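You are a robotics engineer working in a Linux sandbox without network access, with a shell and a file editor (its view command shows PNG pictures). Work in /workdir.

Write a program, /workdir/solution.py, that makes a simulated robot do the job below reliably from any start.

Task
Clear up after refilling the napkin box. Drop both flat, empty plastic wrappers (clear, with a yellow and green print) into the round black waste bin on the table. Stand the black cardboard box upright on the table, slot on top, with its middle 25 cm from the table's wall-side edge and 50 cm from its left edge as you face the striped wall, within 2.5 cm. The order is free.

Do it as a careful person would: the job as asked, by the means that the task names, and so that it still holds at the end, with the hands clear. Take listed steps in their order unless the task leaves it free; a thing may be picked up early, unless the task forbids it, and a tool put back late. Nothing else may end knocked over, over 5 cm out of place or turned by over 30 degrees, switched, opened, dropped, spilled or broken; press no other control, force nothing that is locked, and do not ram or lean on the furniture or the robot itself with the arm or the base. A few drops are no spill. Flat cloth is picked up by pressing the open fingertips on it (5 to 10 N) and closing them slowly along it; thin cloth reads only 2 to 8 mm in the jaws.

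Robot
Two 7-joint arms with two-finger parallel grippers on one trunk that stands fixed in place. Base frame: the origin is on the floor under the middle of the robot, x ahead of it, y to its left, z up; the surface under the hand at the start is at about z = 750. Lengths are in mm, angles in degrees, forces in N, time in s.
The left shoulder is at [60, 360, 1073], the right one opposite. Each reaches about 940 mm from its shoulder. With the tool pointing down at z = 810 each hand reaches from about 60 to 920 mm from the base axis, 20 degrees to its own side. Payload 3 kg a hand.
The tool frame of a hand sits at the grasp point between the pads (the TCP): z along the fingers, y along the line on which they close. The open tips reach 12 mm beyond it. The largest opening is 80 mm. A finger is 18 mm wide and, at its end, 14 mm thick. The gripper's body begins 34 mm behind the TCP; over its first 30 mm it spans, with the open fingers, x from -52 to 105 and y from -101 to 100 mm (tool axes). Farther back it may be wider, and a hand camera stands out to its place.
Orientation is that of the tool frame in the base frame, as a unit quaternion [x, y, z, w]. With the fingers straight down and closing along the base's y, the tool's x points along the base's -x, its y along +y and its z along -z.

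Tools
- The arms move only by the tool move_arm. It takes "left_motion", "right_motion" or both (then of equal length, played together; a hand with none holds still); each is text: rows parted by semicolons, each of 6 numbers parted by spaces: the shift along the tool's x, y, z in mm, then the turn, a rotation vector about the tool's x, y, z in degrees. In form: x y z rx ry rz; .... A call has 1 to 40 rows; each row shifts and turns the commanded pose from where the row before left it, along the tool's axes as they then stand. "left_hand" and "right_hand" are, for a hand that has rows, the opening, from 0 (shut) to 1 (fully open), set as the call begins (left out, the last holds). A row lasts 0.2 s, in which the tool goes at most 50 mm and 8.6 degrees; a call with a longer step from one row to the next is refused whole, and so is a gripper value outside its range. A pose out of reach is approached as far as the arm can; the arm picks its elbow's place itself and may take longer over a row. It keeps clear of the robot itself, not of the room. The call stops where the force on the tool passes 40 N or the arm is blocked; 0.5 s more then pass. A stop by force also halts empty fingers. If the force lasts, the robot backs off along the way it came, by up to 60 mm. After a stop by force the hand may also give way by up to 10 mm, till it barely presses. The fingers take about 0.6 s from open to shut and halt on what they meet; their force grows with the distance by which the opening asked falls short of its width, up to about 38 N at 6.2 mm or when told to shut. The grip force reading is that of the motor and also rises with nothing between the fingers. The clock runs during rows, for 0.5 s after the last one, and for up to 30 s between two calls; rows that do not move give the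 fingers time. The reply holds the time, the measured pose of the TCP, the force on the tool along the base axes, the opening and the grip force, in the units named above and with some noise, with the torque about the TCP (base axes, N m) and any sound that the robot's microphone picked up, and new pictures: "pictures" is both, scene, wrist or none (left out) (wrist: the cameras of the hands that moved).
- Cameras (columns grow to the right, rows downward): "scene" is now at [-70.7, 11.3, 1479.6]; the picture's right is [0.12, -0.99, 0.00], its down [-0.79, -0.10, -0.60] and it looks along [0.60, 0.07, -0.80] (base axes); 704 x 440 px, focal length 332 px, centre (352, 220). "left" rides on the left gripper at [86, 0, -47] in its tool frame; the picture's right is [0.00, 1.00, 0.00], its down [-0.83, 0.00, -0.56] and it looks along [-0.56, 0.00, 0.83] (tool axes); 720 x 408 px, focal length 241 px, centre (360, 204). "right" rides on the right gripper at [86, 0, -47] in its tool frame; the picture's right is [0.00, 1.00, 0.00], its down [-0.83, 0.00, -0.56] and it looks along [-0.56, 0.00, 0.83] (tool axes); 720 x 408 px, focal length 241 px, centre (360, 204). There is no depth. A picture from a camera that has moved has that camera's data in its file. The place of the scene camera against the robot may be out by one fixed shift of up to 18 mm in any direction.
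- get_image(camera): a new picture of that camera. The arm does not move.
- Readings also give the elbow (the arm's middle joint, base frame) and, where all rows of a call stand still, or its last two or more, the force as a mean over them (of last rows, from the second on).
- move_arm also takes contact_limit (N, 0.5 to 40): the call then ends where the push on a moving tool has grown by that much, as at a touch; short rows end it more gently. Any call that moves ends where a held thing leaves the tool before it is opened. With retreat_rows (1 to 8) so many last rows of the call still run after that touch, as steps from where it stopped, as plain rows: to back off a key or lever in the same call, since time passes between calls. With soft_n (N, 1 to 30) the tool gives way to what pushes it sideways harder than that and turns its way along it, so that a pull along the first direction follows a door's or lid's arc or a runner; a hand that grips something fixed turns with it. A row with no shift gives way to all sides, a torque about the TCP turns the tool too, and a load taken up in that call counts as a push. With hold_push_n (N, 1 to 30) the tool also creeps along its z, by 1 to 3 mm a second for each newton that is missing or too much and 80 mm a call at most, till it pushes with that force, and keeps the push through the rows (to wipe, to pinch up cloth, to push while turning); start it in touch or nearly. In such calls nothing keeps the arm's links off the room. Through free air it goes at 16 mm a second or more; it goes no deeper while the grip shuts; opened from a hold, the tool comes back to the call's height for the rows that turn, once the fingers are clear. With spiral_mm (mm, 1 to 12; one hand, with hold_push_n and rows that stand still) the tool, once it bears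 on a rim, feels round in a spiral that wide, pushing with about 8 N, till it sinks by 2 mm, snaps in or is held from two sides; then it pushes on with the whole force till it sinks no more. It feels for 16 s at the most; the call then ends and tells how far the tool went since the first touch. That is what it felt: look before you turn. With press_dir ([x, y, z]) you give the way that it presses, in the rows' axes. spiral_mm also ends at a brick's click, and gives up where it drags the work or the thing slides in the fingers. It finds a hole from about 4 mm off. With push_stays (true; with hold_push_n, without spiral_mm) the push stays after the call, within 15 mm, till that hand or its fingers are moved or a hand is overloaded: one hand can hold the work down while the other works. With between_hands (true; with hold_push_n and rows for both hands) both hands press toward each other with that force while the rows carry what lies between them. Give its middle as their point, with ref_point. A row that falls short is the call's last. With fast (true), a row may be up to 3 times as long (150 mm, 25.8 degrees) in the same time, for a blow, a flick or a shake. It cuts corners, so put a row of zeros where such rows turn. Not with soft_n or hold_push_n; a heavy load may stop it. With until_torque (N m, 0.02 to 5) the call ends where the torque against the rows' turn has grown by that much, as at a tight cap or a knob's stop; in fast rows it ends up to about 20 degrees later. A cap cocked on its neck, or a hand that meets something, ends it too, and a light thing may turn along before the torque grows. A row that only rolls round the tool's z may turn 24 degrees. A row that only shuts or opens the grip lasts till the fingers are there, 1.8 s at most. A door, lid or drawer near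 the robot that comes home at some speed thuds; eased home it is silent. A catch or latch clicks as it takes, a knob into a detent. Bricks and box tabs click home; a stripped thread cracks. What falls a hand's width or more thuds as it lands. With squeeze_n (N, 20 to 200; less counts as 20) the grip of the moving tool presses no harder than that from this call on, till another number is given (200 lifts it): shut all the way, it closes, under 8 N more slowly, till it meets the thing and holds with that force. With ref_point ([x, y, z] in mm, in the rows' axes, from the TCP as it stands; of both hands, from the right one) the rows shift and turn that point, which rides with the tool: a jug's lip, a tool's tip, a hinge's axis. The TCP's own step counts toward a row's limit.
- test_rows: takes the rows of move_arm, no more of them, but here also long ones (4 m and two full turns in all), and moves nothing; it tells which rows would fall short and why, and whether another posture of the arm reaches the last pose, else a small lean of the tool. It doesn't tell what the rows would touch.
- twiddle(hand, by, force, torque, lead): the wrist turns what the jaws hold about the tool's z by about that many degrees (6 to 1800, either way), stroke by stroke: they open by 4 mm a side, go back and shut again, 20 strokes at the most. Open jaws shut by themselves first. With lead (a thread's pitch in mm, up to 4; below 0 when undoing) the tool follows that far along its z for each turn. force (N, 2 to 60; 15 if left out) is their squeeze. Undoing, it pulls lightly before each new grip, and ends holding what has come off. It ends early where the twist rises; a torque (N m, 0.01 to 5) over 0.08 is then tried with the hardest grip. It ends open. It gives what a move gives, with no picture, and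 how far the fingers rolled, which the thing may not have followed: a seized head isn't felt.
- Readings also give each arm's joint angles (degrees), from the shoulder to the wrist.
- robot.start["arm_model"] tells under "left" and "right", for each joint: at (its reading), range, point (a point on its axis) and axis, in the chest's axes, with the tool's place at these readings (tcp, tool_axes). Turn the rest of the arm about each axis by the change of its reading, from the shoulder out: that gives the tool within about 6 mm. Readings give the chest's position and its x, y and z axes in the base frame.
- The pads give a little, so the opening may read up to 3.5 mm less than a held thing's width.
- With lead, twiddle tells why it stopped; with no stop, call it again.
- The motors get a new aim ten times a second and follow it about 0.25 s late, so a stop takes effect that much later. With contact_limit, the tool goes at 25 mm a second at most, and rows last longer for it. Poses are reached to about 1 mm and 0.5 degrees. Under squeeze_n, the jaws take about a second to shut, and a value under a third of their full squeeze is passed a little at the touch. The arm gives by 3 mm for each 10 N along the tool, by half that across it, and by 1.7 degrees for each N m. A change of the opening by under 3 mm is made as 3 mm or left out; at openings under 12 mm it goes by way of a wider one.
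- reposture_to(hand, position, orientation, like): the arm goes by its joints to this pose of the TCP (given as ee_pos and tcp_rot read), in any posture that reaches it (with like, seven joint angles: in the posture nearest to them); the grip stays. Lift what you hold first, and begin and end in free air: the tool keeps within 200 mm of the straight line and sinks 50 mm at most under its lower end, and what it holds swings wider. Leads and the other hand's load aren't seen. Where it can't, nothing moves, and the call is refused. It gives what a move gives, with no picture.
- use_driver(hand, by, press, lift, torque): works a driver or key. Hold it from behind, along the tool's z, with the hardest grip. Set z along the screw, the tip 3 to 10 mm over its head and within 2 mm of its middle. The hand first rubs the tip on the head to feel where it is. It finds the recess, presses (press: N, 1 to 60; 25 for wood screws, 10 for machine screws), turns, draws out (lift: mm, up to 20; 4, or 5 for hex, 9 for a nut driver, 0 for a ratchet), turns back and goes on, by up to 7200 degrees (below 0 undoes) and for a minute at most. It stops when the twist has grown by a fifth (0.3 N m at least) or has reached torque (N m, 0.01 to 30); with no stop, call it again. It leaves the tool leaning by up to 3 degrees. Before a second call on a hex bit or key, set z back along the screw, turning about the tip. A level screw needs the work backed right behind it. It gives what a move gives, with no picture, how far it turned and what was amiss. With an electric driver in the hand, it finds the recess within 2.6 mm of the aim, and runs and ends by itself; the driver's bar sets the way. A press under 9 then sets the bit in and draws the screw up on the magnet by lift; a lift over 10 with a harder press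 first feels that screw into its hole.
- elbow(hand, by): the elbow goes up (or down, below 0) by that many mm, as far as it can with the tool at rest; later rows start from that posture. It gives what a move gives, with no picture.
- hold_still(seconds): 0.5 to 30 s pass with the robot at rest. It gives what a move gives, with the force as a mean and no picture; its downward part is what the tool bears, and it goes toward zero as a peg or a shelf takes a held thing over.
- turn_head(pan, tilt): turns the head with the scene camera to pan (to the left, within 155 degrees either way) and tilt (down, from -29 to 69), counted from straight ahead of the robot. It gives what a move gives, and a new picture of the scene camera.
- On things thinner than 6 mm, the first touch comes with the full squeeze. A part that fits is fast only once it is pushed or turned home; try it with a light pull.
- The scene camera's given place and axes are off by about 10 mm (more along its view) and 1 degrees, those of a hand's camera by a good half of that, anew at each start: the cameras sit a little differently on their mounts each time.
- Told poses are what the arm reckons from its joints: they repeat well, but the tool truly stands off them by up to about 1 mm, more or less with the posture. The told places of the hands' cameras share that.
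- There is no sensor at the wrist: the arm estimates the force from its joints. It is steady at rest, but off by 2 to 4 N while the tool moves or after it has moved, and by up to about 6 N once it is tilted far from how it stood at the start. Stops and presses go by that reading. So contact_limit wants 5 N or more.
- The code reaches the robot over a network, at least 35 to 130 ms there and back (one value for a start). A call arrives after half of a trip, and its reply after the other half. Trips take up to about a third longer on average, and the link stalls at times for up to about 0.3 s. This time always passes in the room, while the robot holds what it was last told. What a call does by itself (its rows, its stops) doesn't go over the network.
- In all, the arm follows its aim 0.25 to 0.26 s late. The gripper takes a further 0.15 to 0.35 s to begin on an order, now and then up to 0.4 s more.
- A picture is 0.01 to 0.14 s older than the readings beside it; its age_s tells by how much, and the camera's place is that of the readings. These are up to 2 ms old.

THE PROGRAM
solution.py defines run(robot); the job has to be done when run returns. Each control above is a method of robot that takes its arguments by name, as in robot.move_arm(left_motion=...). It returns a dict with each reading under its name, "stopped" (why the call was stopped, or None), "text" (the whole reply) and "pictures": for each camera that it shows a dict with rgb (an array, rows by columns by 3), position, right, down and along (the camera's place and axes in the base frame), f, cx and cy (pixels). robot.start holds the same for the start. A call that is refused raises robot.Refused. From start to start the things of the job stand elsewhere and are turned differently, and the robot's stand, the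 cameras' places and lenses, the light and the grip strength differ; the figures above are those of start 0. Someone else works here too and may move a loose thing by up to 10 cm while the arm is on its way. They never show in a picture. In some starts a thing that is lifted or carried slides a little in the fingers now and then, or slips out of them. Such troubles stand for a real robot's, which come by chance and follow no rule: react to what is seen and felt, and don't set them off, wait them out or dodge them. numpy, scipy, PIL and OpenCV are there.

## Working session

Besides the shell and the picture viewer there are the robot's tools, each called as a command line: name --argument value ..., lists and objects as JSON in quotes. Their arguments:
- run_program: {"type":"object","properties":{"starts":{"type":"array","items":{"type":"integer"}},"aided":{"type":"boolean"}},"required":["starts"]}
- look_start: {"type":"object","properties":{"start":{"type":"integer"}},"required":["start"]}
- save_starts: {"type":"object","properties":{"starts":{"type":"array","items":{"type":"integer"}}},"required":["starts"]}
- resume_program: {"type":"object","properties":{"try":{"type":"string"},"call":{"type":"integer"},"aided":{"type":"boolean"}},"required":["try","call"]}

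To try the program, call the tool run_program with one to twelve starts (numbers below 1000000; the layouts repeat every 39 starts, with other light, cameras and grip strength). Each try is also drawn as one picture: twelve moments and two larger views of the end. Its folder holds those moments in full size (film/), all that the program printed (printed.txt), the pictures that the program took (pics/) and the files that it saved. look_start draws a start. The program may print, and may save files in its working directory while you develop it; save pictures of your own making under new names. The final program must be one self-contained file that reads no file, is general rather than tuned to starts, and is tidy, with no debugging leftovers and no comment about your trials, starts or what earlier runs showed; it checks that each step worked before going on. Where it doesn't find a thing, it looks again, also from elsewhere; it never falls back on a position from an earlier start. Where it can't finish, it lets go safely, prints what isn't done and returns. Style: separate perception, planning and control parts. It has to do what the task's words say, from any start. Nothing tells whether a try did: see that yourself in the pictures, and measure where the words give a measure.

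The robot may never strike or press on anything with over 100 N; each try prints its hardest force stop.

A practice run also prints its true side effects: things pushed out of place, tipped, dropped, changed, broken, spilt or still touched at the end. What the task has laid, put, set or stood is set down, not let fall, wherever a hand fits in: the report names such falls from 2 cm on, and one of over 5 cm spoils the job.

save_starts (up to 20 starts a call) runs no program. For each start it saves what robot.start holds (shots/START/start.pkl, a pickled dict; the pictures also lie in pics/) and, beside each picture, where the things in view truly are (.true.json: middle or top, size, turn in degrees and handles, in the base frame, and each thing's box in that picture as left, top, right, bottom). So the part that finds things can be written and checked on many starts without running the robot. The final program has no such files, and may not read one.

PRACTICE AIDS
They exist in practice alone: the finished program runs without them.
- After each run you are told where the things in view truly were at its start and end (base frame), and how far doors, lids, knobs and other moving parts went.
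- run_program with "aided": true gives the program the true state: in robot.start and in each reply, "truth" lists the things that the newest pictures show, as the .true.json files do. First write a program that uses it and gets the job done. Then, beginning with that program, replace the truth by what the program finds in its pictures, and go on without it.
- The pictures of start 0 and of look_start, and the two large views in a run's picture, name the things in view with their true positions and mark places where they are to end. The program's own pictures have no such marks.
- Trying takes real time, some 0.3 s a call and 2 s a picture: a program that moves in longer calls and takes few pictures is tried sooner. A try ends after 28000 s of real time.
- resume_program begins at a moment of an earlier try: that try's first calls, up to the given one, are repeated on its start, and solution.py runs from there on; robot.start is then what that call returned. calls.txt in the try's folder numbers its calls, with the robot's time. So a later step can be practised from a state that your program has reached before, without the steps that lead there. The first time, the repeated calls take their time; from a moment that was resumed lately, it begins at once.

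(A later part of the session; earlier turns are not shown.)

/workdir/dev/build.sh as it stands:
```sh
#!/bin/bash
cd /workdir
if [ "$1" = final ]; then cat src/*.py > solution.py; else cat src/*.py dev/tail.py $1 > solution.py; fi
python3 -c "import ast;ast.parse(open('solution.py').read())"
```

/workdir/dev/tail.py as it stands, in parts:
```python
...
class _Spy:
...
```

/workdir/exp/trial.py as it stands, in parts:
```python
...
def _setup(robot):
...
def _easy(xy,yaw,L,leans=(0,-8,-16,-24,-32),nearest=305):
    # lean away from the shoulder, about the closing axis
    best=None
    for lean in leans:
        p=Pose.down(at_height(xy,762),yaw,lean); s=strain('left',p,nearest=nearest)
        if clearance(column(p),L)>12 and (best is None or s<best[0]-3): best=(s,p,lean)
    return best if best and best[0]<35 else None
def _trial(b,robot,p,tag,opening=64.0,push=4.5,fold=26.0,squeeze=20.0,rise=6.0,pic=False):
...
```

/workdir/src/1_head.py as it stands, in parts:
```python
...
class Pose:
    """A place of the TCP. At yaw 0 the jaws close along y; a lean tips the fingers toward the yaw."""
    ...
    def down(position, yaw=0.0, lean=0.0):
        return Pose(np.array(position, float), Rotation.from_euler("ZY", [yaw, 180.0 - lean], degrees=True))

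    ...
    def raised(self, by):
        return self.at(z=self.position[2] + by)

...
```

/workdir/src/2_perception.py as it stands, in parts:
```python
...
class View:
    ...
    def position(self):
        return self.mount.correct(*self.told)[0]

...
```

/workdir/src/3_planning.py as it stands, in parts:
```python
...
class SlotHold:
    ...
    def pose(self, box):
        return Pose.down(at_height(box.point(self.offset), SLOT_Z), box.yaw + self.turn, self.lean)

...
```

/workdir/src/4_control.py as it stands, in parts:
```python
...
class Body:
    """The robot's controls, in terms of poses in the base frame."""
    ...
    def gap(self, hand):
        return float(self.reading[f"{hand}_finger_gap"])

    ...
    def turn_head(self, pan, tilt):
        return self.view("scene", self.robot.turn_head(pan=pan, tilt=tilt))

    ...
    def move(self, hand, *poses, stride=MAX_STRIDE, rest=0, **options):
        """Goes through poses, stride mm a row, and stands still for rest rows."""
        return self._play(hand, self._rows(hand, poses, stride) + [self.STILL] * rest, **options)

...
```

run_program --starts '[1044,1045,1046,1047,1048,1049,1050,1051,1052,1053,1054,1055]' --aided true

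```text
start 1044: the program ran to its end; ended at 52 s after 29 calls; force stops 0; side effects: spare wrapper is still touched; picture: runs/054_start1044/film.png
truly, at the start (base frame, mm): spare 12-napkin pack wrapper middle [361.0, 429.0, 753.0]; waste bin middle [496.0, -223.0, 883.0], turned 77.0 degrees; 36-napkin pack wrapper middle [591.0, 440.0, 759.0]; slotted cardboard box middle [427.0, 41.0, 791.0], turned 0.0 degrees; table top [700.0, 70.0, 750.0], turned -90.0 degrees
truly, at the end (base frame, mm): spare 12-napkin pack wrapper middle [368.0, 393.0, 831.0]; waste bin middle [496.0, -223.0, 883.0], turned 77.0 degrees; 36-napkin pack wrapper middle [653.0, 409.0, 759.0]; slotted cardboard box middle [427.0, 41.0, 791.0], turned 0.0 degrees; table top [700.0, 70.0, 750.0], turned -90.0 degrees; box end flap middle [337.0, 41.0, 792.0], turned to 0.0 degrees (shut 0.0, open 90.0)
truly, parts that move: box end flap turns from 0 (shut) to 90 (open) degrees: 0 at the start, 0 to 0 on the way, 0 at the end

start 1045: the program ran to its end; ended at 19 s after 12 calls; force stops 1, the hardest at 72 N; side effects: napkin wrapper is still touched; picture: runs/054_start1045/film.png
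truly, at the start (base frame, mm): spare 12-napkin pack wrapper middle [361.0, 429.0, 753.0]; waste bin middle [488.0, -205.0, 883.0], turned -96.0 degrees; 36-napkin pack wrapper middle [591.0, 440.0, 759.0]; slotted cardboard box middle [415.0, 127.0, 791.0], turned 0.0 degrees; table top [700.0, 70.0, 750.0], turned -90.0 degrees
truly, at the end (base frame, mm): spare 12-napkin pack wrapper middle [361.0, 429.0, 753.0]; waste bin middle [488.0, -205.0, 883.0], turned -96.0 degrees; 36-napkin pack wrapper middle [583.0, 464.0, 766.0]; slotted cardboard box middle [415.0, 127.0, 791.0], turned 0.0 degrees; table top [700.0, 70.0, 750.0], turned -90.0 degrees; paper napkin middle [880.0, 582.0, 766.0], its own corners [[805.0, 508.0, 765.0], [955.0, 507.0, 765.0], [955.0, 657.0, 765.0], [805.0, 658.0, 765.0]], 100% lying open; paper napkin middle [880.0, 582.0, 765.0], its own corners [[805.0, 508.0, 765.0], [955.0, 507.0, 765.0], [955.0, 657.0, 765.0], [805.0, 658.0, 765.0]], 100% lying open; paper napkin middle [880.0, 583.0, 767.0], its own corners [[805.0, 508.0, 767.0], [955.0, 508.0, 767.0], [955.0, 658.0, 767.0], [805.0, 658.0, 767.0]], 100% lying open; paper napkin middle [880.0, 583.0, 768.0], its own corners [[805.0, 508.0, 767.0], [955.0, 508.0, 767.0], [955.0, 658.0, 767.0], [805.0, 658.0, 767.0]], 100% lying open; paper napkin middle [880.0, 583.0, 763.0], its own corners [[805.0, 508.0, 762.0], [955.0, 508.0, 762.0], [954.0, 658.0, 762.0], [804.0, 658.0, 762.0]], 100% lying open; paper napkin middle [880.0, 583.0, 761.0], its own corners [[805.0, 508.0, 760.0], [955.0, 508.0, 761.0], [954.0, 658.0, 761.0], [804.0, 658.0, 761.0]], 100% lying open; paper napkin middle [880.0, 583.0, 768.0], its own corners [[805.0, 508.0, 768.0], [955.0, 508.0, 768.0],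 [955.0, 658.0, 768.0], [805.0, 658.0, 768.0]], 100% lying open; paper napkin middle [880.0, 583.0, 762.0], its own corners [[805.0, 508.0, 762.0], [955.0, 508.0, 762.0], [955.0, 658.0, 762.0], [805.0, 658.0, 762.0]], 100% lying open; paper napkin middle [880.0, 583.0, 763.0], its own corners [[805.0, 508.0, 763.0], [955.0, 508.0, 763.0], [955.0, 658.0, 763.0], [805.0, 658.0, 763.0]], 100% lying open; paper napkin middle [880.0, 582.0, 765.0], its own corners [[805.0, 508.0, 764.0], [955.0, 507.0, 764.0], [955.0, 657.0, 764.0], [805.0, 658.0, 764.0]], 100% lying open; paper napkin middle [880.0, 583.0, 760.0], its own corners [[804.0, 508.0, 760.0], [954.0, 508.0, 760.0], [955.0, 658.0, 760.0], [805.0, 658.0, 760.0]], 100% lying open

start 1046: the program ran to its end; ended at 49 s after 29 calls; force stops 0; side effects: spare wrapper is still touched; picture: runs/054_start1046/film.png
truly, at the start (base frame, mm): spare 12-napkin pack wrapper middle [361.0, 479.0, 753.0]; waste bin middle [469.0, -194.0, 883.0], turned -2.0 degrees; 36-napkin pack wrapper middle [591.0, 490.0, 759.0]; slotted cardboard box middle [376.0, 77.0, 791.0], turned 0.0 degrees; table top [700.0, 121.0, 750.0], turned -90.0 degrees
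truly, at the end (base frame, mm): spare 12-napkin pack wrapper middle [388.0, 470.0, 822.0]; waste bin middle [469.0, -194.0, 883.0], turned -2.0 degrees; 36-napkin pack wrapper middle [634.0, 495.0, 758.0]; slotted cardboard box middle [376.0, 77.0, 791.0], turned 0.0 degrees; table top [700.0, 121.0, 750.0], turned -90.0 degrees; box end flap middle [286.0, 77.0, 792.0], turned to 0.0 degrees (shut 0.0, open 90.0); artificial rose bunch middle [700.0, 56.0, 879.0], turned -90.0 degrees
truly, parts that move: box end flap turns from 0 (shut) to 90 (open) degrees: 0 at the start, 0 to 0 on the way, 0 at the end

start 1047: the program ran to its end; ended at 49 s after 29 calls; force stops 1, the hardest at 73 N; side effects: spare wrapper is still touched; picture: runs/054_start1047/film.png
truly, at the start (base frame, mm): spare 12-napkin pack wrapper middle [361.0, 379.0, 753.0]; waste bin middle [501.0, -295.0, 883.0], turned 95.0 degrees; 36-napkin pack wrapper middle [591.0, 390.0, 759.0]; slotted cardboard box middle [438.0, -4.0, 791.0], turned 0.0 degrees; table top [700.0, 21.0, 750.0], turned -90.0 degrees
truly, at the end (base frame, mm): spare 12-napkin pack wrapper middle [355.0, 406.0, 787.0]; waste bin middle [501.0, -295.0, 883.0], turned 95.0 degrees; 36-napkin pack wrapper middle [643.0, 385.0, 768.0]; slotted cardboard box middle [438.0, -4.0, 791.0], turned 0.0 degrees; table top [700.0, 21.0, 750.0], turned -90.0 degrees

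start 1048: the program ran to its end; ended at 17 s after 12 calls; force stops 1, the hardest at 40 N; side effects: napkin wrapper is still touched; picture: runs/054_start1048/film.png
truly, at the start (base frame, mm): spare 12-napkin pack wrapper middle [411.0, 429.0, 753.0]; waste bin middle [607.0, -191.0, 883.0], turned 174.0 degrees; 36-napkin pack wrapper middle [641.0, 440.0, 759.0]; slotted cardboard box middle [385.0, 223.0, 791.0], turned 0.0 degrees; table top [750.0, 70.0, 750.0], turned -90.0 degrees
truly, at the end (base frame, mm): spare 12-napkin pack wrapper middle [411.0, 429.0, 753.0]; waste bin middle [607.0, -191.0, 883.0], turned 174.0 degrees; 36-napkin pack wrapper middle [631.0, 448.0, 761.0]; slotted cardboard box middle [385.0, 223.0, 791.0], turned 0.0 degrees; table top [750.0, 70.0, 750.0], turned -90.0 degrees; paper napkin middle [930.0, 583.0, 763.0], its own corners [[855.0, 508.0, 763.0], [1005.0, 508.0, 763.0], [1005.0, 658.0, 763.0], [855.0, 658.0, 763.0]], 100% lying open; paper napkin middle [930.0, 583.0, 761.0], its own corners [[855.0, 508.0, 760.0], [1005.0, 508.0, 761.0], [1004.0, 658.0, 761.0], [854.0, 658.0, 761.0]], 100% lying open; paper napkin middle [931.0, 583.0, 769.0], its own corners [[855.0, 509.0, 768.0], [1005.0, 507.0, 768.0], [1006.0, 657.0, 768.0], [856.0, 659.0, 769.0]], 100% lying open; box end flap middle [295.0, 223.0, 792.0], turned to 0.0 degrees (shut 0.0, open 90.0)
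truly, parts that move: box end flap turns from 0 (shut) to 90 (open) degrees: 0 at the start, 0 to 0 on the way, 0 at the end

start 1049: the program ran to its end; ended at 50 s after 29 calls; force stops 0; side effects: spare wrapper is still touched; picture: runs/054_start1049/film.png
truly, at the start (base frame, mm): spare 12-napkin pack wrapper middle [361.0, 429.0, 753.0]; waste bin middle [452.0, -93.0, 883.0], turned 138.0 degrees; 36-napkin pack wrapper middle [591.0, 440.0, 759.0]; slotted cardboard box middle [493.0, 229.0, 791.0], turned 0.0 degrees; table top [700.0, 71.0, 750.0], turned -90.0 degrees; artificial rose bunch middle [773.0, 6.0, 879.0], turned -90.0 degrees
truly, at the end (base frame, mm): spare 12-napkin pack wrapper middle [364.0, 464.0, 829.0]; waste bin middle [452.0, -93.0, 883.0], turned 138.0 degrees; 36-napkin pack wrapper middle [648.0, 442.0, 761.0]; slotted cardboard box middle [493.0, 229.0, 791.0], turned 0.0 degrees; table top [700.0, 71.0, 750.0], turned -90.0 degrees; box end flap middle [403.0, 229.0, 792.0], turned to 0.0 degrees (shut 0.0, open 90.0); artificial rose bunch middle [773.0, 6.0, 879.0], turned -90.0 degrees
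truly, parts that move: box end flap turns from 0 (shut) to 90 (open) degrees: 0 at the start, 0 to 0 on the way, 0 at the end

start 1050: the program ran to its end; ended at 47 s after 29 calls; force stops 1, the hardest at 40 N; side effects: spare wrapper is still touched; picture: runs/054_start1050/film.png
truly, at the start (base frame, mm): spare 12-napkin pack wrapper middle [361.0, 429.0, 753.0]; waste bin middle [563.0, -226.0, 883.0], turned -126.0 degrees; 36-napkin pack wrapper middle [591.0, 440.0, 759.0]; slotted cardboard box middle [476.0, 102.0, 791.0], turned 0.0 degrees; table top [700.0, 70.0, 750.0], turned -90.0 degrees
truly, at the end (base frame, mm): spare 12-napkin pack wrapper middle [360.0, 462.0, 871.0]; waste bin middle [563.0, -226.0, 883.0], turned -126.0 degrees; 36-napkin pack wrapper middle [619.0, 444.0, 759.0]; slotted cardboard box middle [476.0, 102.0, 791.0], turned 0.0 degrees; table top [700.0, 70.0, 750.0], turned -90.0 degrees; box end flap middle [386.0, 102.0, 792.0], turned to 0.0 degrees (shut 0.0, open 90.0)
truly, parts that move: box end flap turns from 0 (shut) to 90 (open) degrees: 0 at the start, 0 to 0 on the way, 0 at the end

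start 1051: the program ran to its end; ended at 50 s after 27 calls; force stops 2, the hardest at 58 N; side effects: spare wrapper is still touched; picture: runs/054_start1051/film.png
truly, at the start (base frame, mm): spare 12-napkin pack wrapper middle [361.0, 379.0, 753.0]; waste bin middle [499.0, -183.0, 883.0], turned -30.0 degrees; 36-napkin pack wrapper middle [591.0, 390.0, 759.0]; slotted cardboard box middle [348.0, 139.0, 791.0], turned 0.0 degrees; table top [700.0, 20.0, 750.0], turned -90.0 degrees
truly, at the end (base frame, mm): spare 12-napkin pack wrapper middle [367.0, 401.0, 782.0]; waste bin middle [499.0, -183.0, 883.0], turned -30.0 degrees; 36-napkin pack wrapper middle [636.0, 385.0, 762.0]; slotted cardboard box middle [348.0, 139.0, 791.0], turned 0.0 degrees; table top [700.0, 20.0, 750.0], turned -90.0 degrees; box end flap middle [258.0, 139.0, 792.0], turned to 0.0 degrees (shut 0.0, open 90.0)
truly, parts that move: box end flap turns from 0 (shut) to 90 (open) degrees: 0 at the start, 0 to 0 on the way, 0 at the end

start 1052: the program ran to its end; ended at 51 s after 29 calls; force stops 0; side effects: spare wrapper is still touched; picture: runs/054_start1052/film.png
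truly, at the start (base frame, mm): spare 12-napkin pack wrapper middle [411.0, 479.0, 753.0]; waste bin middle [542.0, -133.0, 883.0], turned -101.0 degrees; 36-napkin pack wrapper middle [641.0, 490.0, 759.0]; slotted cardboard box middle [398.0, 160.0, 791.0], turned 0.0 degrees; table top [750.0, 121.0, 750.0], turned -90.0 degrees
truly, at the end (base frame, mm): spare 12-napkin pack wrapper middle [440.0, 483.0, 883.0]; waste bin middle [542.0, -133.0, 883.0], turned -101.0 degrees; 36-napkin pack wrapper middle [694.0, 510.0, 762.0]; slotted cardboard box middle [398.0, 160.0, 791.0], turned 0.0 degrees; table top [750.0, 121.0, 750.0], turned -90.0 degrees; box end flap middle [308.0, 160.0, 792.0], turned to 0.0 degrees (shut 0.0, open 90.0)
truly, parts that move: box end flap turns from 0 (shut) to 90 (open) degrees: 0 at the start, 0 to 0 on the way, 0 at the end

start 1053: the program ran to its end; ended at 48 s after 29 calls; force stops 0; side effects: spare wrapper is still touched; picture: runs/054_start1053/film.png
truly, at the start (base frame, mm): spare 12-napkin pack wrapper middle [361.0, 429.0, 753.0]; waste bin middle [491.0, -196.0, 883.0], turned 4.0 degrees; 36-napkin pack wrapper middle [591.0, 440.0, 759.0]; slotted cardboard box middle [325.0, 66.0, 791.0], turned 0.0 degrees; table top [700.0, 70.0, 750.0], turned -90.0 degrees
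truly, at the end (base frame, mm): spare 12-napkin pack wrapper middle [391.0, 417.0, 819.0]; waste bin middle [491.0, -196.0, 883.0], turned 4.0 degrees; 36-napkin pack wrapper middle [606.0, 388.0, 760.0]; slotted cardboard box middle [325.0, 66.0, 791.0], turned 0.0 degrees; table top [700.0, 70.0, 750.0], turned -90.0 degrees; box end flap middle [235.0, 66.0, 792.0], turned to 0.0 degrees (shut 0.0, open 90.0)
truly, parts that move: box end flap turns from 0 (shut) to 90 (open) degrees: 0 at the start, 0 to 0 on the way, 0 at the end

start 1054: the program ran to its end; ended at 49 s after 30 calls; force stops 1, the hardest at 40 N; side effects: spare wrapper is still touched; picture: runs/054_start1054/film.png
truly, at the start (base frame, mm): spare 12-napkin pack wrapper middle [411.0, 429.0, 753.0]; waste bin middle [496.0, -213.0, 883.0], turned 91.0 degrees; 36-napkin pack wrapper middle [641.0, 440.0, 759.0]; slotted cardboard box middle [540.0, 58.0, 791.0], turned 0.0 degrees; table top [750.0, 70.0, 750.0], turned -90.0 degrees; artificial rose bunch middle [774.0, 5.0, 879.0], turned -90.0 degrees
truly, at the end (base frame, mm): spare 12-napkin pack wrapper middle [439.0, 404.0, 806.0]; waste bin middle [496.0, -213.0, 883.0], turned 91.0 degrees; 36-napkin pack wrapper middle [675.0, 447.0, 759.0]; slotted cardboard box middle [540.0, 58.0, 791.0], turned 0.0 degrees; table top [750.0, 70.0, 750.0], turned -90.0 degrees; tuck tab middle [458.0, 58.0, 829.0], turned to 3.1 degrees (shut 0.0, open 80.0); box end flap middle [450.0, 58.0, 792.0], turned to 0.0 degrees (shut 0.0, open 90.0)
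truly, parts that move: tuck tab turns from 0 (shut) to 80 (open) degrees: 3.1 at the start, 3.1 to 3.1 on the way, 3.1 at the end; box end flap turns from 0 (shut) to 90 (open) degrees: 0 at the start, 0 to 0 on the way, 0 at the end

start 1055: the program ran to its end; ended at 50 s after 30 calls; force stops 1, the hardest at 40 N; side effects: spare wrapper is still touched; picture: runs/054_start1055/film.png
truly, at the start (base frame, mm): spare 12-napkin pack wrapper middle [361.0, 379.0, 753.0]; waste bin middle [446.0, -225.0, 883.0], turned 123.0 degrees; 36-napkin pack wrapper middle [591.0, 390.0, 759.0]; slotted cardboard box middle [382.0, 59.0, 791.0], turned 0.0 degrees; table top [700.0, 20.0, 750.0], turned -90.0 degrees; artificial rose bunch middle [774.0, -45.0, 879.0], turned -90.0 degrees
truly, at the end (base frame, mm): spare 12-napkin pack wrapper middle [378.0, 354.0, 807.0]; waste bin middle [446.0, -225.0, 883.0], turned 123.0 degrees; 36-napkin pack wrapper middle [648.0, 393.0, 760.0]; slotted cardboard box middle [382.0, 59.0, 791.0], turned 0.0 degrees; table top [700.0, 20.0, 750.0], turned -90.0 degrees; box end flap middle [292.0, 59.0, 792.0], turned to 0.0 degrees (shut 0.0, open 90.0)
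truly, parts that move: box end flap turns from 0 (shut) to 90 (open) degrees: 0 at the start, 0 to 0 on the way, 0 at the end
```

```bash
cd /workdir; grep . runs/054_*/trial.txt | sed 's/runs.054_start//; s/.trial.txt//' | sort -t: -k2
```

```text
1051:36 corner s-1 d22 e-1 l0 z762.0 14(5.3/18)!! r2.0 1.8 u9/6 u25/7 u99/9 gap1.8 ok
1053:36 corner s-1 d26 e4 l0 z762.3 13(3.0/11) r0.7 1.9 u9/6 u24/6 u100/10 gap1.9 ok
1048:36 corner s-1 d28 e2 l0 z761.7 49(1.1/3)!! 14 JAM r0.0 1.5 u4/6T gap1.5 LAG
1049:36 corner s-1 d31 e-4 l-24 z765.9 12(3.7/13) r0.6 1.9 u8/6 u25/7 u101/9 gap1.9 ok
1047:36 corner s-1 d33 e-3 l0 z763.3 13(3.6/11) r0.1 1.8 u8/7 u26/7 u100/8 gap1.8 ok
1045:36 corner s1 d21 e2 l0 z762.6 14(3.6/12) r1.8 1.6 u9/9!! u2/5T gap1.6 LAG
1050:36 corner s1 d23 e3 l0 z762.3 13(2.3/9)!! r2.1 1.7 u9/5 u25/5 u101/6 gap1.7 ok
1055:36 corner s1 d24 e1 l0 z762.8 12(4.1/13) r1.3 1.8 u9/7 u25/7 u100/9 gap1.8 ok
1044:36 corner s1 d25 e-4 l0 z763.0 12(4.3/16) r0.0 1.6 u9/5 u25/4 u100/6 gap1.6 ok
1054:36 corner s1 d26 e4 l0 z762.3 72(1.0/3)!! 12 JAM r0.7 1.6 u9/9 u26/6 u100/6 gap1.6 ok
1046:36 corner s1 d28 e2 l0 z763.2 13(3.0/10) r1.4 1.8 u9/6 u26/6 u99/9 gap1.8 ok
1052:36 corner s1 d33 e-3 l0 z763.4 11(4.4/16) r1.4 1.7 u9/7 u25/6 u100/9 gap1.7 ok
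1054:sp corner s-1 d21 e-2 l0 z762.5 13(3.2/12) r0.0 1.3 u9/7 u26/7 u100/6 gap1.3 ok
1044:sp corner s-1 d23 e-4 l-8 z763.1 12(4.1/18) r1.3 1.8 u10/4 u24/5 u101/6 gap1.8 ok
1055:sp corner s-1 d24 e4 l0 z762.7 44(1.6/7)!! 14 JAM r0.8 1.5 u9/9 u25/7 u100/6 gap1.5 ok
1053:sp corner s-1 d25 e-4 l-8 z763.5 13(3.0/13) r1.1 1.7 u9/5 u25/5 u100/6 gap1.7 ok
1046:sp corner s-1 d27 e1 l-8 z763.3 13(2.9/9) r1.8 1.4 u9/6 u25/4 u100/4 gap1.4 ok
1049:sp corner s1 d20 e-2 l0 z762.3 12(3.6/11) r1.3 1.5 u9/6 u25/5 u100/4 gap1.5 ok
1051:sp corner s1 d27 e0 l0 z762.8 12(4.0/15) r0.9 2.1!! u0/13T gap2.1 LAG
1047:sp corner s1 d31 e1 l-8 z763.4 12(3.8/12) r1.1 1.8 u9/9 u25/7 u6/4!! gap1.8 LAG
1050:sp corner s1 d31 e4 l0 z762.8 13(3.6/15) r1.0 1.9 u9/6 u24/6 u100/6 gap1.9 ok
1052:sp corner s1 d34 e-1 l0 z763.2 12(4.1/15) r0.9 2.0 u9/7 u26/7 u100/7 gap2.0 ok
```

```bash
cd /workdir && cat > exp/e21.py <<'EOF'
def run(robot):
    robot,b,top,rng,L=_setup(robot); c=top+[-339,359]; rng=_random.Random(_os.urandom(8)); U=rng.uniform
    for _ in range(200):
        off=np.array([U(0,25),U(-6,6)]); yaw=U(0,20)
        e=_easy(c+off,yaw,L,nearest=325)
        if e: break
    _trial(b,robot,e[1],f'base {off.round()} y{yaw:.0f} l{e[2]}')
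    b.move('left',Pose.down((450,500,1200),60,70)); b.move('right',Pose.down((450,-500,1300),-60,70)); robot.turn_head(pan=-140.0,tilt=-20.0)
EOF
dev/build.sh "exp/trial.py exp/e21.py"
```

```text
(no output)
```

run_program --starts '[115,120,123,124,128,1009,1017,1035,103,42,78,59]' --aided true

```text
start 115: the program ran to its end; ended at 30 s after 13 calls; force stops 0; side effects: spare wrapper is still touched; picture: runs/055_start115/film.png
truly, at the start (base frame, mm): spare 12-napkin pack wrapper middle [361.0, 379.0, 753.0]; waste bin middle [499.0, -183.0, 883.0], turned -30.0 degrees; 36-napkin pack wrapper middle [591.0, 390.0, 759.0]; slotted cardboard box middle [348.0, 139.0, 791.0], turned 0.0 degrees; table top [700.0, 20.0, 750.0], turned -90.0 degrees
truly, at the end (base frame, mm): waste bin middle [499.0, -183.0, 883.0], turned -30.0 degrees; 36-napkin pack wrapper middle [591.0, 390.0, 759.0]; table top [700.0, 20.0, 750.0], turned -90.0 degrees
truly, parts that move: box end flap turns from 0 (shut) to 90 (open) degrees: 0 at the start, 0 to 0 on the way, 0 at the end

start 120: the program ran to its end; ended at 30 s after 13 calls; force stops 0; side effects: spare wrapper is still touched; picture: runs/055_start120/film.png
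truly, at the start (base frame, mm): spare 12-napkin pack wrapper middle [361.0, 479.0, 753.0]; waste bin middle [479.0, -210.0, 883.0], turned 86.0 degrees; 36-napkin pack wrapper middle [591.0, 490.0, 759.0]; slotted cardboard box middle [560.0, 219.0, 791.0], turned 0.0 degrees; table top [700.0, 121.0, 750.0], turned -90.0 degrees
truly, at the end (base frame, mm): spare 12-napkin pack wrapper middle [458.0, 524.0, 1192.0]; waste bin middle [479.0, -210.0, 883.0], turned 86.0 degrees; 36-napkin pack wrapper middle [591.0, 490.0, 759.0]; slotted cardboard box middle [560.0, 219.0, 791.0], turned 0.0 degrees; table top [700.0, 121.0, 750.0], turned -90.0 degrees
truly, parts that move: box end flap turns from 0 (shut) to 90 (open) degrees: 0 at the start, 0 to 0 on the way, 0 at the end

start 123: the program ran to its end; ended at 31 s after 13 calls; force stops 0; side effects: spare wrapper is still touched; picture: runs/055_start123/film.png
truly, at the start (base frame, mm): spare 12-napkin pack wrapper middle [361.0, 479.0, 753.0]; waste bin middle [454.0, -130.0, 883.0], turned 171.0 degrees; 36-napkin pack wrapper middle [591.0, 490.0, 759.0]; slotted cardboard box middle [427.0, 107.0, 791.0], turned 0.0 degrees; table top [700.0, 121.0, 750.0], turned -90.0 degrees
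truly, at the end (base frame, mm): spare 12-napkin pack wrapper middle [460.0, 524.0, 1191.0]; waste bin middle [454.0, -130.0, 883.0], turned 171.0 degrees; 36-napkin pack wrapper middle [591.0, 490.0, 759.0]; slotted cardboard box middle [427.0, 107.0, 791.0], turned 0.0 degrees; table top [700.0, 121.0, 750.0], turned -90.0 degrees
truly, parts that move: tuck tab turns from 0 (shut) to 80 (open) degrees: 3.1 at the start, 3.1 to 3.1 on the way, 3.1 at the end; box end flap turns from 0 (shut) to 90 (open) degrees: 0 at the start, 0 to 0 on the way, 0 at the end

start 124: the program ran to its end; ended at 27 s after 13 calls; force stops 0; side effects: none; picture: runs/055_start124/film.png
truly, at the start (base frame, mm): spare 12-napkin pack wrapper middle [361.0, 429.0, 753.0]; waste bin middle [370.0, -220.0, 883.0], turned -90.0 degrees; 36-napkin pack wrapper middle [591.0, 440.0, 759.0]; slotted cardboard box middle [413.0, 146.0, 791.0], turned 0.0 degrees; table top [700.0, 71.0, 750.0], turned -90.0 degrees
truly, at the end (base frame, mm): spare 12-napkin pack wrapper middle [365.0, 422.0, 753.0]; waste bin middle [370.0, -220.0, 883.0], turned -90.0 degrees; 36-napkin pack wrapper middle [591.0, 440.0, 759.0]; slotted cardboard box middle [413.0, 146.0, 791.0], turned 0.0 degrees; table top [700.0, 71.0, 750.0], turned -90.0 degrees
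truly, parts that move: box end flap turns from 0 (shut) to 90 (open) degrees: 0 at the start, 0 to 0 on the way, 0 at the end

start 128: the program ran to its end; ended at 30 s after 13 calls; force stops 0; side effects: spare wrapper is still touched; picture: runs/055_start128/film.png
truly, at the start (base frame, mm): spare 12-napkin pack wrapper middle [361.0, 429.0, 753.0]; waste bin middle [464.0, -210.0, 883.0], turned 173.0 degrees; 36-napkin pack wrapper middle [591.0, 440.0, 759.0]; slotted cardboard box middle [501.0, 15.0, 791.0], turned 0.0 degrees; table top [700.0, 70.0, 750.0], turned -90.0 degrees
truly, at the end (base frame, mm): spare 12-napkin pack wrapper middle [466.0, 520.0, 1185.0]; waste bin middle [464.0, -210.0, 883.0], turned 173.0 degrees; 36-napkin pack wrapper middle [591.0, 440.0, 759.0]; slotted cardboard box middle [501.0, 15.0, 791.0], turned 0.0 degrees; table top [700.0, 70.0, 750.0], turned -90.0 degrees
truly, parts that move: tuck tab turns from 0 (shut) to 80 (open) degrees: 3.1 at the start, 3.1 to 3.1 on the way, 3.1 at the end; box end flap turns from 0 (shut) to 90 (open) degrees: 0 at the start, 0 to 0 on the way, 0 at the end

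start 1009: the program ran to its end; ended at 29 s after 13 calls; force stops 0; side effects: spare wrapper is still touched; picture: runs/055_start1009/film.png
truly, at the start (base frame, mm): spare 12-napkin pack wrapper middle [411.0, 429.0, 753.0]; waste bin middle [607.0, -191.0, 883.0], turned 174.0 degrees; 36-napkin pack wrapper middle [641.0, 440.0, 759.0]; slotted cardboard box middle [385.0, 223.0, 791.0], turned 0.0 degrees; table top [750.0, 70.0, 750.0], turned -90.0 degrees
truly, at the end (base frame, mm): spare 12-napkin pack wrapper middle [461.0, 517.0, 1185.0]; waste bin middle [607.0, -191.0, 883.0], turned 174.0 degrees; 36-napkin pack wrapper middle [641.0, 440.0, 759.0]; slotted cardboard box middle [385.0, 223.0, 791.0], turned 0.0 degrees; table top [750.0, 70.0, 750.0], turned -90.0 degrees
truly, parts that move: box end flap turns from 0 (shut) to 90 (open) degrees: 0 at the start, 0 to 0 on the way, 0 at the end

start 1017: the program ran to its end; ended at 29 s after 13 calls; force stops 0; side effects: spare wrapper is still touched; picture: runs/055_start1017/film.png
truly, at the start (base frame, mm): spare 12-napkin pack wrapper middle [361.0, 479.0, 753.0]; waste bin middle [479.0, -210.0, 883.0], turned 86.0 degrees; 36-napkin pack wrapper middle [591.0, 490.0, 759.0]; slotted cardboard box middle [560.0, 219.0, 791.0], turned 0.0 degrees; table top [700.0, 121.0, 750.0], turned -90.0 degrees
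truly, at the end (base frame, mm): spare 12-napkin pack wrapper middle [470.0, 534.0, 1199.0]; waste bin middle [479.0, -210.0, 883.0], turned 86.0 degrees; 36-napkin pack wrapper middle [591.0, 490.0, 759.0]; slotted cardboard box middle [560.0, 219.0, 791.0], turned 0.0 degrees; table top [700.0, 121.0, 750.0], turned -90.0 degrees
truly, parts that move: box end flap turns from 0 (shut) to 90 (open) degrees: 0 at the start, 0 to 0 on the way, 0 at the end

start 1035: the program ran to its end; ended at 30 s after 13 calls; force stops 0; side effects: spare wrapper is still touched; picture: runs/055_start1035/film.png
truly, at the start (base frame, mm): spare 12-napkin pack wrapper middle [361.0, 479.0, 753.0]; waste bin middle [499.0, -203.0, 883.0], turned 179.0 degrees; 36-napkin pack wrapper middle [591.0, 490.0, 759.0]; slotted cardboard box middle [333.0, 171.0, 791.0], turned 0.0 degrees; table top [700.0, 120.0, 750.0], turned -90.0 degrees
truly, at the end (base frame, mm): spare 12-napkin pack wrapper middle [463.0, 530.0, 1196.0]; waste bin middle [499.0, -203.0, 883.0], turned 179.0 degrees; 36-napkin pack wrapper middle [591.0, 490.0, 759.0]; slotted cardboard box middle [333.0, 171.0, 791.0], turned 0.0 degrees; table top [700.0, 120.0, 750.0], turned -90.0 degrees
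truly, parts that move: box end flap turns from 0 (shut) to 90 (open) degrees: 0 at the start, 0 to 0 on the way, 0 at the end

start 103: the program ran to its end; ended at 30 s after 13 calls; force stops 0; side effects: spare wrapper is still touched; picture: runs/055_start103/film.png
truly, at the start (base frame, mm): spare 12-napkin pack wrapper middle [411.0, 479.0, 753.0]; waste bin middle [531.0, -49.0, 883.0], turned -15.0 degrees; 36-napkin pack wrapper middle [641.0, 490.0, 759.0]; slotted cardboard box middle [590.0, 228.0, 791.0], turned 0.0 degrees; table top [750.0, 120.0, 750.0], turned -90.0 degrees
truly, at the end (base frame, mm): spare 12-napkin pack wrapper middle [461.0, 528.0, 1170.0]; waste bin middle [531.0, -49.0, 883.0], turned -15.0 degrees; 36-napkin pack wrapper middle [641.0, 490.0, 759.0]; slotted cardboard box middle [590.0, 228.0, 791.0], turned 0.0 degrees; table top [750.0, 120.0, 750.0], turned -90.0 degrees
truly, parts that move: tuck tab turns from 0 (shut) to 80 (open) degrees: 3.1 at the start, 3.1 to 3.1 on the way, 3.1 at the end; box end flap turns from 0 (shut) to 90 (open) degrees: 0 at the start, 0 to 0 on the way, 0 at the end

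start 42: the program ran to its end; ended at 31 s after 13 calls; force stops 0; side effects: spare wrapper is still touched; picture: runs/055_start42/film.png
truly, at the start (base frame, mm): spare 12-napkin pack wrapper middle [361.0, 479.0, 753.0]; waste bin middle [479.0, -211.0, 883.0], turned 86.0 degrees; 36-napkin pack wrapper middle [591.0, 490.0, 759.0]; slotted cardboard box middle [560.0, 219.0, 791.0], turned 0.0 degrees; table top [700.0, 120.0, 750.0], turned -90.0 degrees; tuck tab middle [478.0, 219.0, 829.0], turned to 3.1 degrees (shut 0.0, open 80.0); box end flap middle [470.0, 219.0, 792.0], turned to 0.0 degrees (shut 0.0, open 90.0); artificial rose bunch middle [756.0, 55.0, 879.0], turned -90.0 degrees
truly, at the end (base frame, mm): spare 12-napkin pack wrapper middle [462.0, 516.0, 1190.0]; waste bin middle [479.0, -211.0, 883.0], turned 86.0 degrees; 36-napkin pack wrapper middle [591.0, 490.0, 759.0]; slotted cardboard box middle [560.0, 219.0, 791.0], turned 0.0 degrees; table top [700.0, 120.0, 750.0], turned -90.0 degrees
truly, parts that move: tuck tab turns from 0 (shut) to 80 (open) degrees: 3.1 at the start, 3.1 to 3.1 on the way, 3.1 at the end; box end flap turns from 0 (shut) to 90 (open) degrees: 0 at the start, 0 to 0 on the way, 0 at the end

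start 78: the program ran to its end; ended at 31 s after 13 calls; force stops 0; side effects: spare wrapper is still touched; picture: runs/055_start78/film.png
truly, at the start (base frame, mm): spare 12-napkin pack wrapper middle [361.0, 429.0, 753.0]; waste bin middle [491.0, -196.0, 883.0], turned 4.0 degrees; 36-napkin pack wrapper middle [591.0, 440.0, 759.0]; slotted cardboard box middle [325.0, 66.0, 791.0], turned 0.0 degrees; table top [700.0, 70.0, 750.0], turned -90.0 degrees
truly, at the end (base frame, mm): spare 12-napkin pack wrapper middle [464.0, 527.0, 1180.0]; waste bin middle [491.0, -196.0, 883.0], turned 4.0 degrees; 36-napkin pack wrapper middle [591.0, 440.0, 759.0]; slotted cardboard box middle [325.0, 66.0, 791.0], turned 0.0 degrees; table top [700.0, 70.0, 750.0], turned -90.0 degrees
truly, parts that move: box end flap turns from 0 (shut) to 90 (open) degrees: 0 at the start, 0 to 0 on the way, 0 at the end

start 59: the program ran to its end; ended at 29 s after 14 calls; force stops 0; side effects: spare wrapper is still touched; picture: runs/055_start59/film.png
truly, at the start (base frame, mm): spare 12-napkin pack wrapper middle [411.0, 479.0, 753.0]; waste bin middle [529.0, -175.0, 883.0], turned 101.0 degrees; 36-napkin pack wrapper middle [641.0, 490.0, 759.0]; slotted cardboard box middle [413.0, 275.0, 791.0], turned 0.0 degrees; table top [750.0, 120.0, 750.0], turned -90.0 degrees
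truly, at the end (base frame, mm): spare 12-napkin pack wrapper middle [471.0, 527.0, 1186.0]; waste bin middle [529.0, -175.0, 883.0], turned 101.0 degrees; 36-napkin pack wrapper middle [641.0, 490.0, 759.0]; slotted cardboard box middle [413.0, 275.0, 791.0], turned 0.0 degrees; table top [750.0, 120.0, 750.0], turned -90.0 degrees
truly, parts that move: box end flap turns from 0 (shut) to 90 (open) degrees: 0 at the start, 0 to 0 on the way, 0 at the end
```

```bash
cd /workdir; grep . runs/055_*/trial.txt | sed 's/runs.055_start//; s/.trial.txt//' | sort -t: -k2
```

```text
124:base [ 4. -0.] y19 l-24 z766.1 26(1.7/7) r4.8 0.0 u8/4 u25/2 u100/3 gap0.0 MISS
59:base [ 4. -3.] y3 l-8 z764.3 30(1.8/11) 25 JAM r4.3 1.5 u9/5 u25/6 u99/5 gap1.5 ok
1035:base [ 6. -3.] y10 l-24 z765.6 26(2.7/12) r4.5 1.5 u8/5 u25/6 u101/5 gap1.5 ok
1017:base [0. 2.] y3 l-24 z766.1 25(2.3/13) r5.2 1.7 u8/5 u25/5 u100/6 gap1.7 ok
42:base [11.  5.] y12 l-24 z765.9 26(3.2/11) r4.0 1.7 u9/5 u25/6 u100/6 gap1.7 ok
123:base [13.  3.] y19 l-16 z765.8 25(3.6/23) r4.2 1.8 u9/5 u24/7 u100/6 gap1.8 ok
120:base [13. -2.] y18 l-24 z765.8 26(2.7/19) r5.3 1.8 u8/5 u25/7 u100/6 gap1.8 ok
128:base [18.  5.] y11 l-24 z765.8 25(2.9/18) r4.8 1.6 u8/5 u25/7 u100/5 gap1.6 ok
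115:base [18.  5.] y15 l-24 z766.0 25(2.7/13) r4.4 1.9 u9/4 u25/7 u100/6 gap1.9 ok
103:base [23. -1.] y2 l-8 z764.3 25(3.0/21) r5.2 1.8 u9/6 u25/8 u100/6 gap1.8 ok
78:base [24.  2.] y14 l-24 z765.8 26(3.0/16) r4.0 1.6 u9/5 u25/6 u101/5 gap1.6 ok
1009:base [9. 5.] y13 l-8 z764.4 26(2.8/18) r4.8 1.9 u9/6 u24/6 u101/7 gap1.9 ok
```

```bash
cd /workdir && grep -n 'gap 3[0-9]' runs/053_start1035/log.txt | head -3 | cut -c1-200; cat > exp/e22.py <<'EOF'
def _s(st):
    st=st or ''
    return 'B' if 'blocked' in st else 'L' if 'left the' in st else 'T' if 'changed' in st else '!!'+st.split(' at ')[-1][:4] if 'limit' in st else ''
def run(robot):
    robot=_Spy(robot); b=Body(robot); out=[]; t=_time.time()
    for k in range(14):
        t0=b.reading['t']; t1=_time.time()
        st=b.move('left',b.pose('left').raised(6),stride=1.0,rest=25,opening=0.0,squeeze_n=20.0)
        out.append('z%.1f/g%.1f(%.0f/%.0f)%s'%(b.pose('left').position[2],b.gap('left'),b.reading['t']-t0,_time.time()-t1,_s(st)))
        if b.pose('left').position[2]>790: break
    print(*out)
    out=[]
    for k in range(6):
        t1=_time.time(); st=b.move('left',b.pose('left').raised(30),stride=5.0,contact_limit=15)
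        out.append('z%.1f/g%.1f(%.0f)%s'%(b.pose('left').position[2],b.gap('left'),_time.time()-t1,_s(st)))
    print(*out)
EOF
dev/build.sh exp/e22.py
```

```text
5:  5 t12.1 left [371.2, 471.2, 765.3] F [1.9, -7.8, 6.2] gap 33.7 G 31.9 q46 [155.9, 5.1, 24.7] {'squeeze_n': 200.0, 'hold_push_n': 4.5, 'left_hand': 0.325}  
7:  6 t13.3 left [371.2, 471.2, 765.3] F [2.7, -8.8, 5.6] gap 33.4 G 31.0 q46 [155.9, 5.1, 24.7] {'squeeze_n': 200.0, 'hold_push_n': 4.5, 'left_hand': 0.325}  
8:  7 t14.5 left [371.1, 471.2, 765.3] F [3.4, -9.4, 5.5] gap 33.4 G 30.2 q46 [155.9, 5.1, 24.7] {'squeeze_n': 200.0, 'hold_push_n': 4.5, 'left_hand': 0.325}  
```

resume_program --try "053_start1035" --call 5

```text
start 1035: the program ran to its end; ended at 119 s after 20 calls; force stops 0; side effects: spare wrapper is still touched; picture: runs/056_start1035/film.png
truly, at the start (base frame, mm): spare 12-napkin pack wrapper middle [361.0, 479.0, 753.0]; waste bin middle [499.0, -203.0, 883.0], turned 179.0 degrees; 36-napkin pack wrapper middle [591.0, 490.0, 759.0]; slotted cardboard box middle [333.0, 171.0, 791.0], turned 0.0 degrees; table top [700.0, 120.0, 750.0], turned -90.0 degrees
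truly, at the end (base frame, mm): spare 12-napkin pack wrapper middle [360.0, 479.0, 760.0]; waste bin middle [499.0, -203.0, 883.0], turned 179.0 degrees; 36-napkin pack wrapper middle [591.0, 490.0, 759.0]; slotted cardboard box middle [333.0, 171.0, 791.0], turned 0.0 degrees; table top [700.0, 120.0, 750.0], turned -90.0 degrees; box end flap middle [243.0, 171.0, 792.0], turned to 0.0 degrees (shut 0.0, open 90.0)
truly, parts that move: box end flap turns from 0 (shut) to 90 (open) degrees: 0 at the start, 0 to 0 on the way, 0 at the end
z765.3/g33.0(7/32) z765.4/g32.6(7/33) z765.5/g31.9(7/35) z766.0/g31.7(7/30) z766.1/g31.2(7/36) z766.1/g31.0(2/11)B z766.1/g30.6(7/40) z766.4/g29.7(7/36) z766.7/g28.6(7/37) z766.9/g27.9(7/38) z767.0/g27.1(7/38)B z767.2/g26.4(7/36) z767.3/g26.0(7/35) z767.4/g25.3(7/34)
z767.4/g25.3(9)B z767.5/g25.1(11)B z767.5/g24.9(10)B z767.6/g24.6(14)B z767.7/g24.4(11)B z767.7/g24.2(10)B
```

resume_program --try "051_start120" --call 42

```text
start 120: the program ran to its end; ended at 116 s after 11 calls; force stops 0; side effects: spare wrapper is still touched; picture: runs/057_start120/film.png
truly, at the start (base frame, mm): spare 12-napkin pack wrapper middle [361.0, 479.0, 753.0]; waste bin middle [479.0, -210.0, 883.0], turned 86.0 degrees; 36-napkin pack wrapper middle [591.0, 490.0, 759.0]; slotted cardboard box middle [560.0, 219.0, 791.0], turned 0.0 degrees; table top [700.0, 121.0, 750.0], turned -90.0 degrees
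truly, at the end (base frame, mm): spare 12-napkin pack wrapper middle [373.0, 479.0, 938.0]; waste bin middle [479.0, -210.0, 883.0], turned 86.0 degrees; 36-napkin pack wrapper middle [591.0, 490.0, 759.0]; slotted cardboard box middle [720.0, 248.0, 791.0], turned 0.0 degrees; table top [700.0, 121.0, 750.0], turned -90.0 degrees; box end flap middle [630.0, 248.0, 792.0], turned to -0.0 degrees (shut 0.0, open 90.0)
truly, parts that move: box end flap turns from 0 (shut) to 90 (open) degrees: 0 at the start, 0 to 0 on the way, -0 at the end
z767.4/g23.8(7/36) z770.9/g8.3(7/41) z774.1/g2.2(7/41) z788.5/g1.8(7/33) z794.1/g1.8(7/18)
z824.8/g1.8(7) z854.1/g1.8(4) z884.6/g1.8(5) z914.6/g1.8(5) z944.9/g1.8(6) z974.7/g1.8(4)
```

resume_program --try "038_start115" --call 35

```text
start 115: the program ran to its end; ended at 118 s after 12 calls; force stops 0; side effects: none; picture: runs/058_start115/film.png
truly, at the start (base frame, mm): spare 12-napkin pack wrapper middle [361.0, 379.0, 753.0]; waste bin middle [499.0, -183.0, 883.0], turned -30.0 degrees; 36-napkin pack wrapper middle [591.0, 390.0, 759.0]; slotted cardboard box middle [348.0, 139.0, 791.0], turned 0.0 degrees; table top [700.0, 20.0, 750.0], turned -90.0 degrees
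truly, at the end (base frame, mm): spare 12-napkin pack wrapper middle [362.0, 379.0, 753.0]; waste bin middle [499.0, -183.0, 883.0], turned -30.0 degrees; 36-napkin pack wrapper middle [591.0, 390.0, 759.0]; slotted cardboard box middle [719.0, 149.0, 791.0], turned 0.0 degrees; table top [700.0, 20.0, 750.0], turned -90.0 degrees; box end flap middle [628.0, 150.0, 792.0], turned to -0.0 degrees (shut 0.0, open 90.0)
truly, parts that move: box end flap turns from 0 (shut) to 90 (open) degrees: 0 at the start, 0 to 0 on the way, -0 at the end
z769.3/g23.2(8/36) z773.3/g0.0(4/16)L z777.4/g0.0(8/32) z783.9/g0.0(8/13) z789.2/g0.0(7/4) z795.4/g0.0(7/4)
z824.6/g0.0(2) z854.7/g0.0(1) z885.1/g0.0(1) z914.5/g0.0(1) z944.4/g0.0(2) z973.5/g0.0(2)
```

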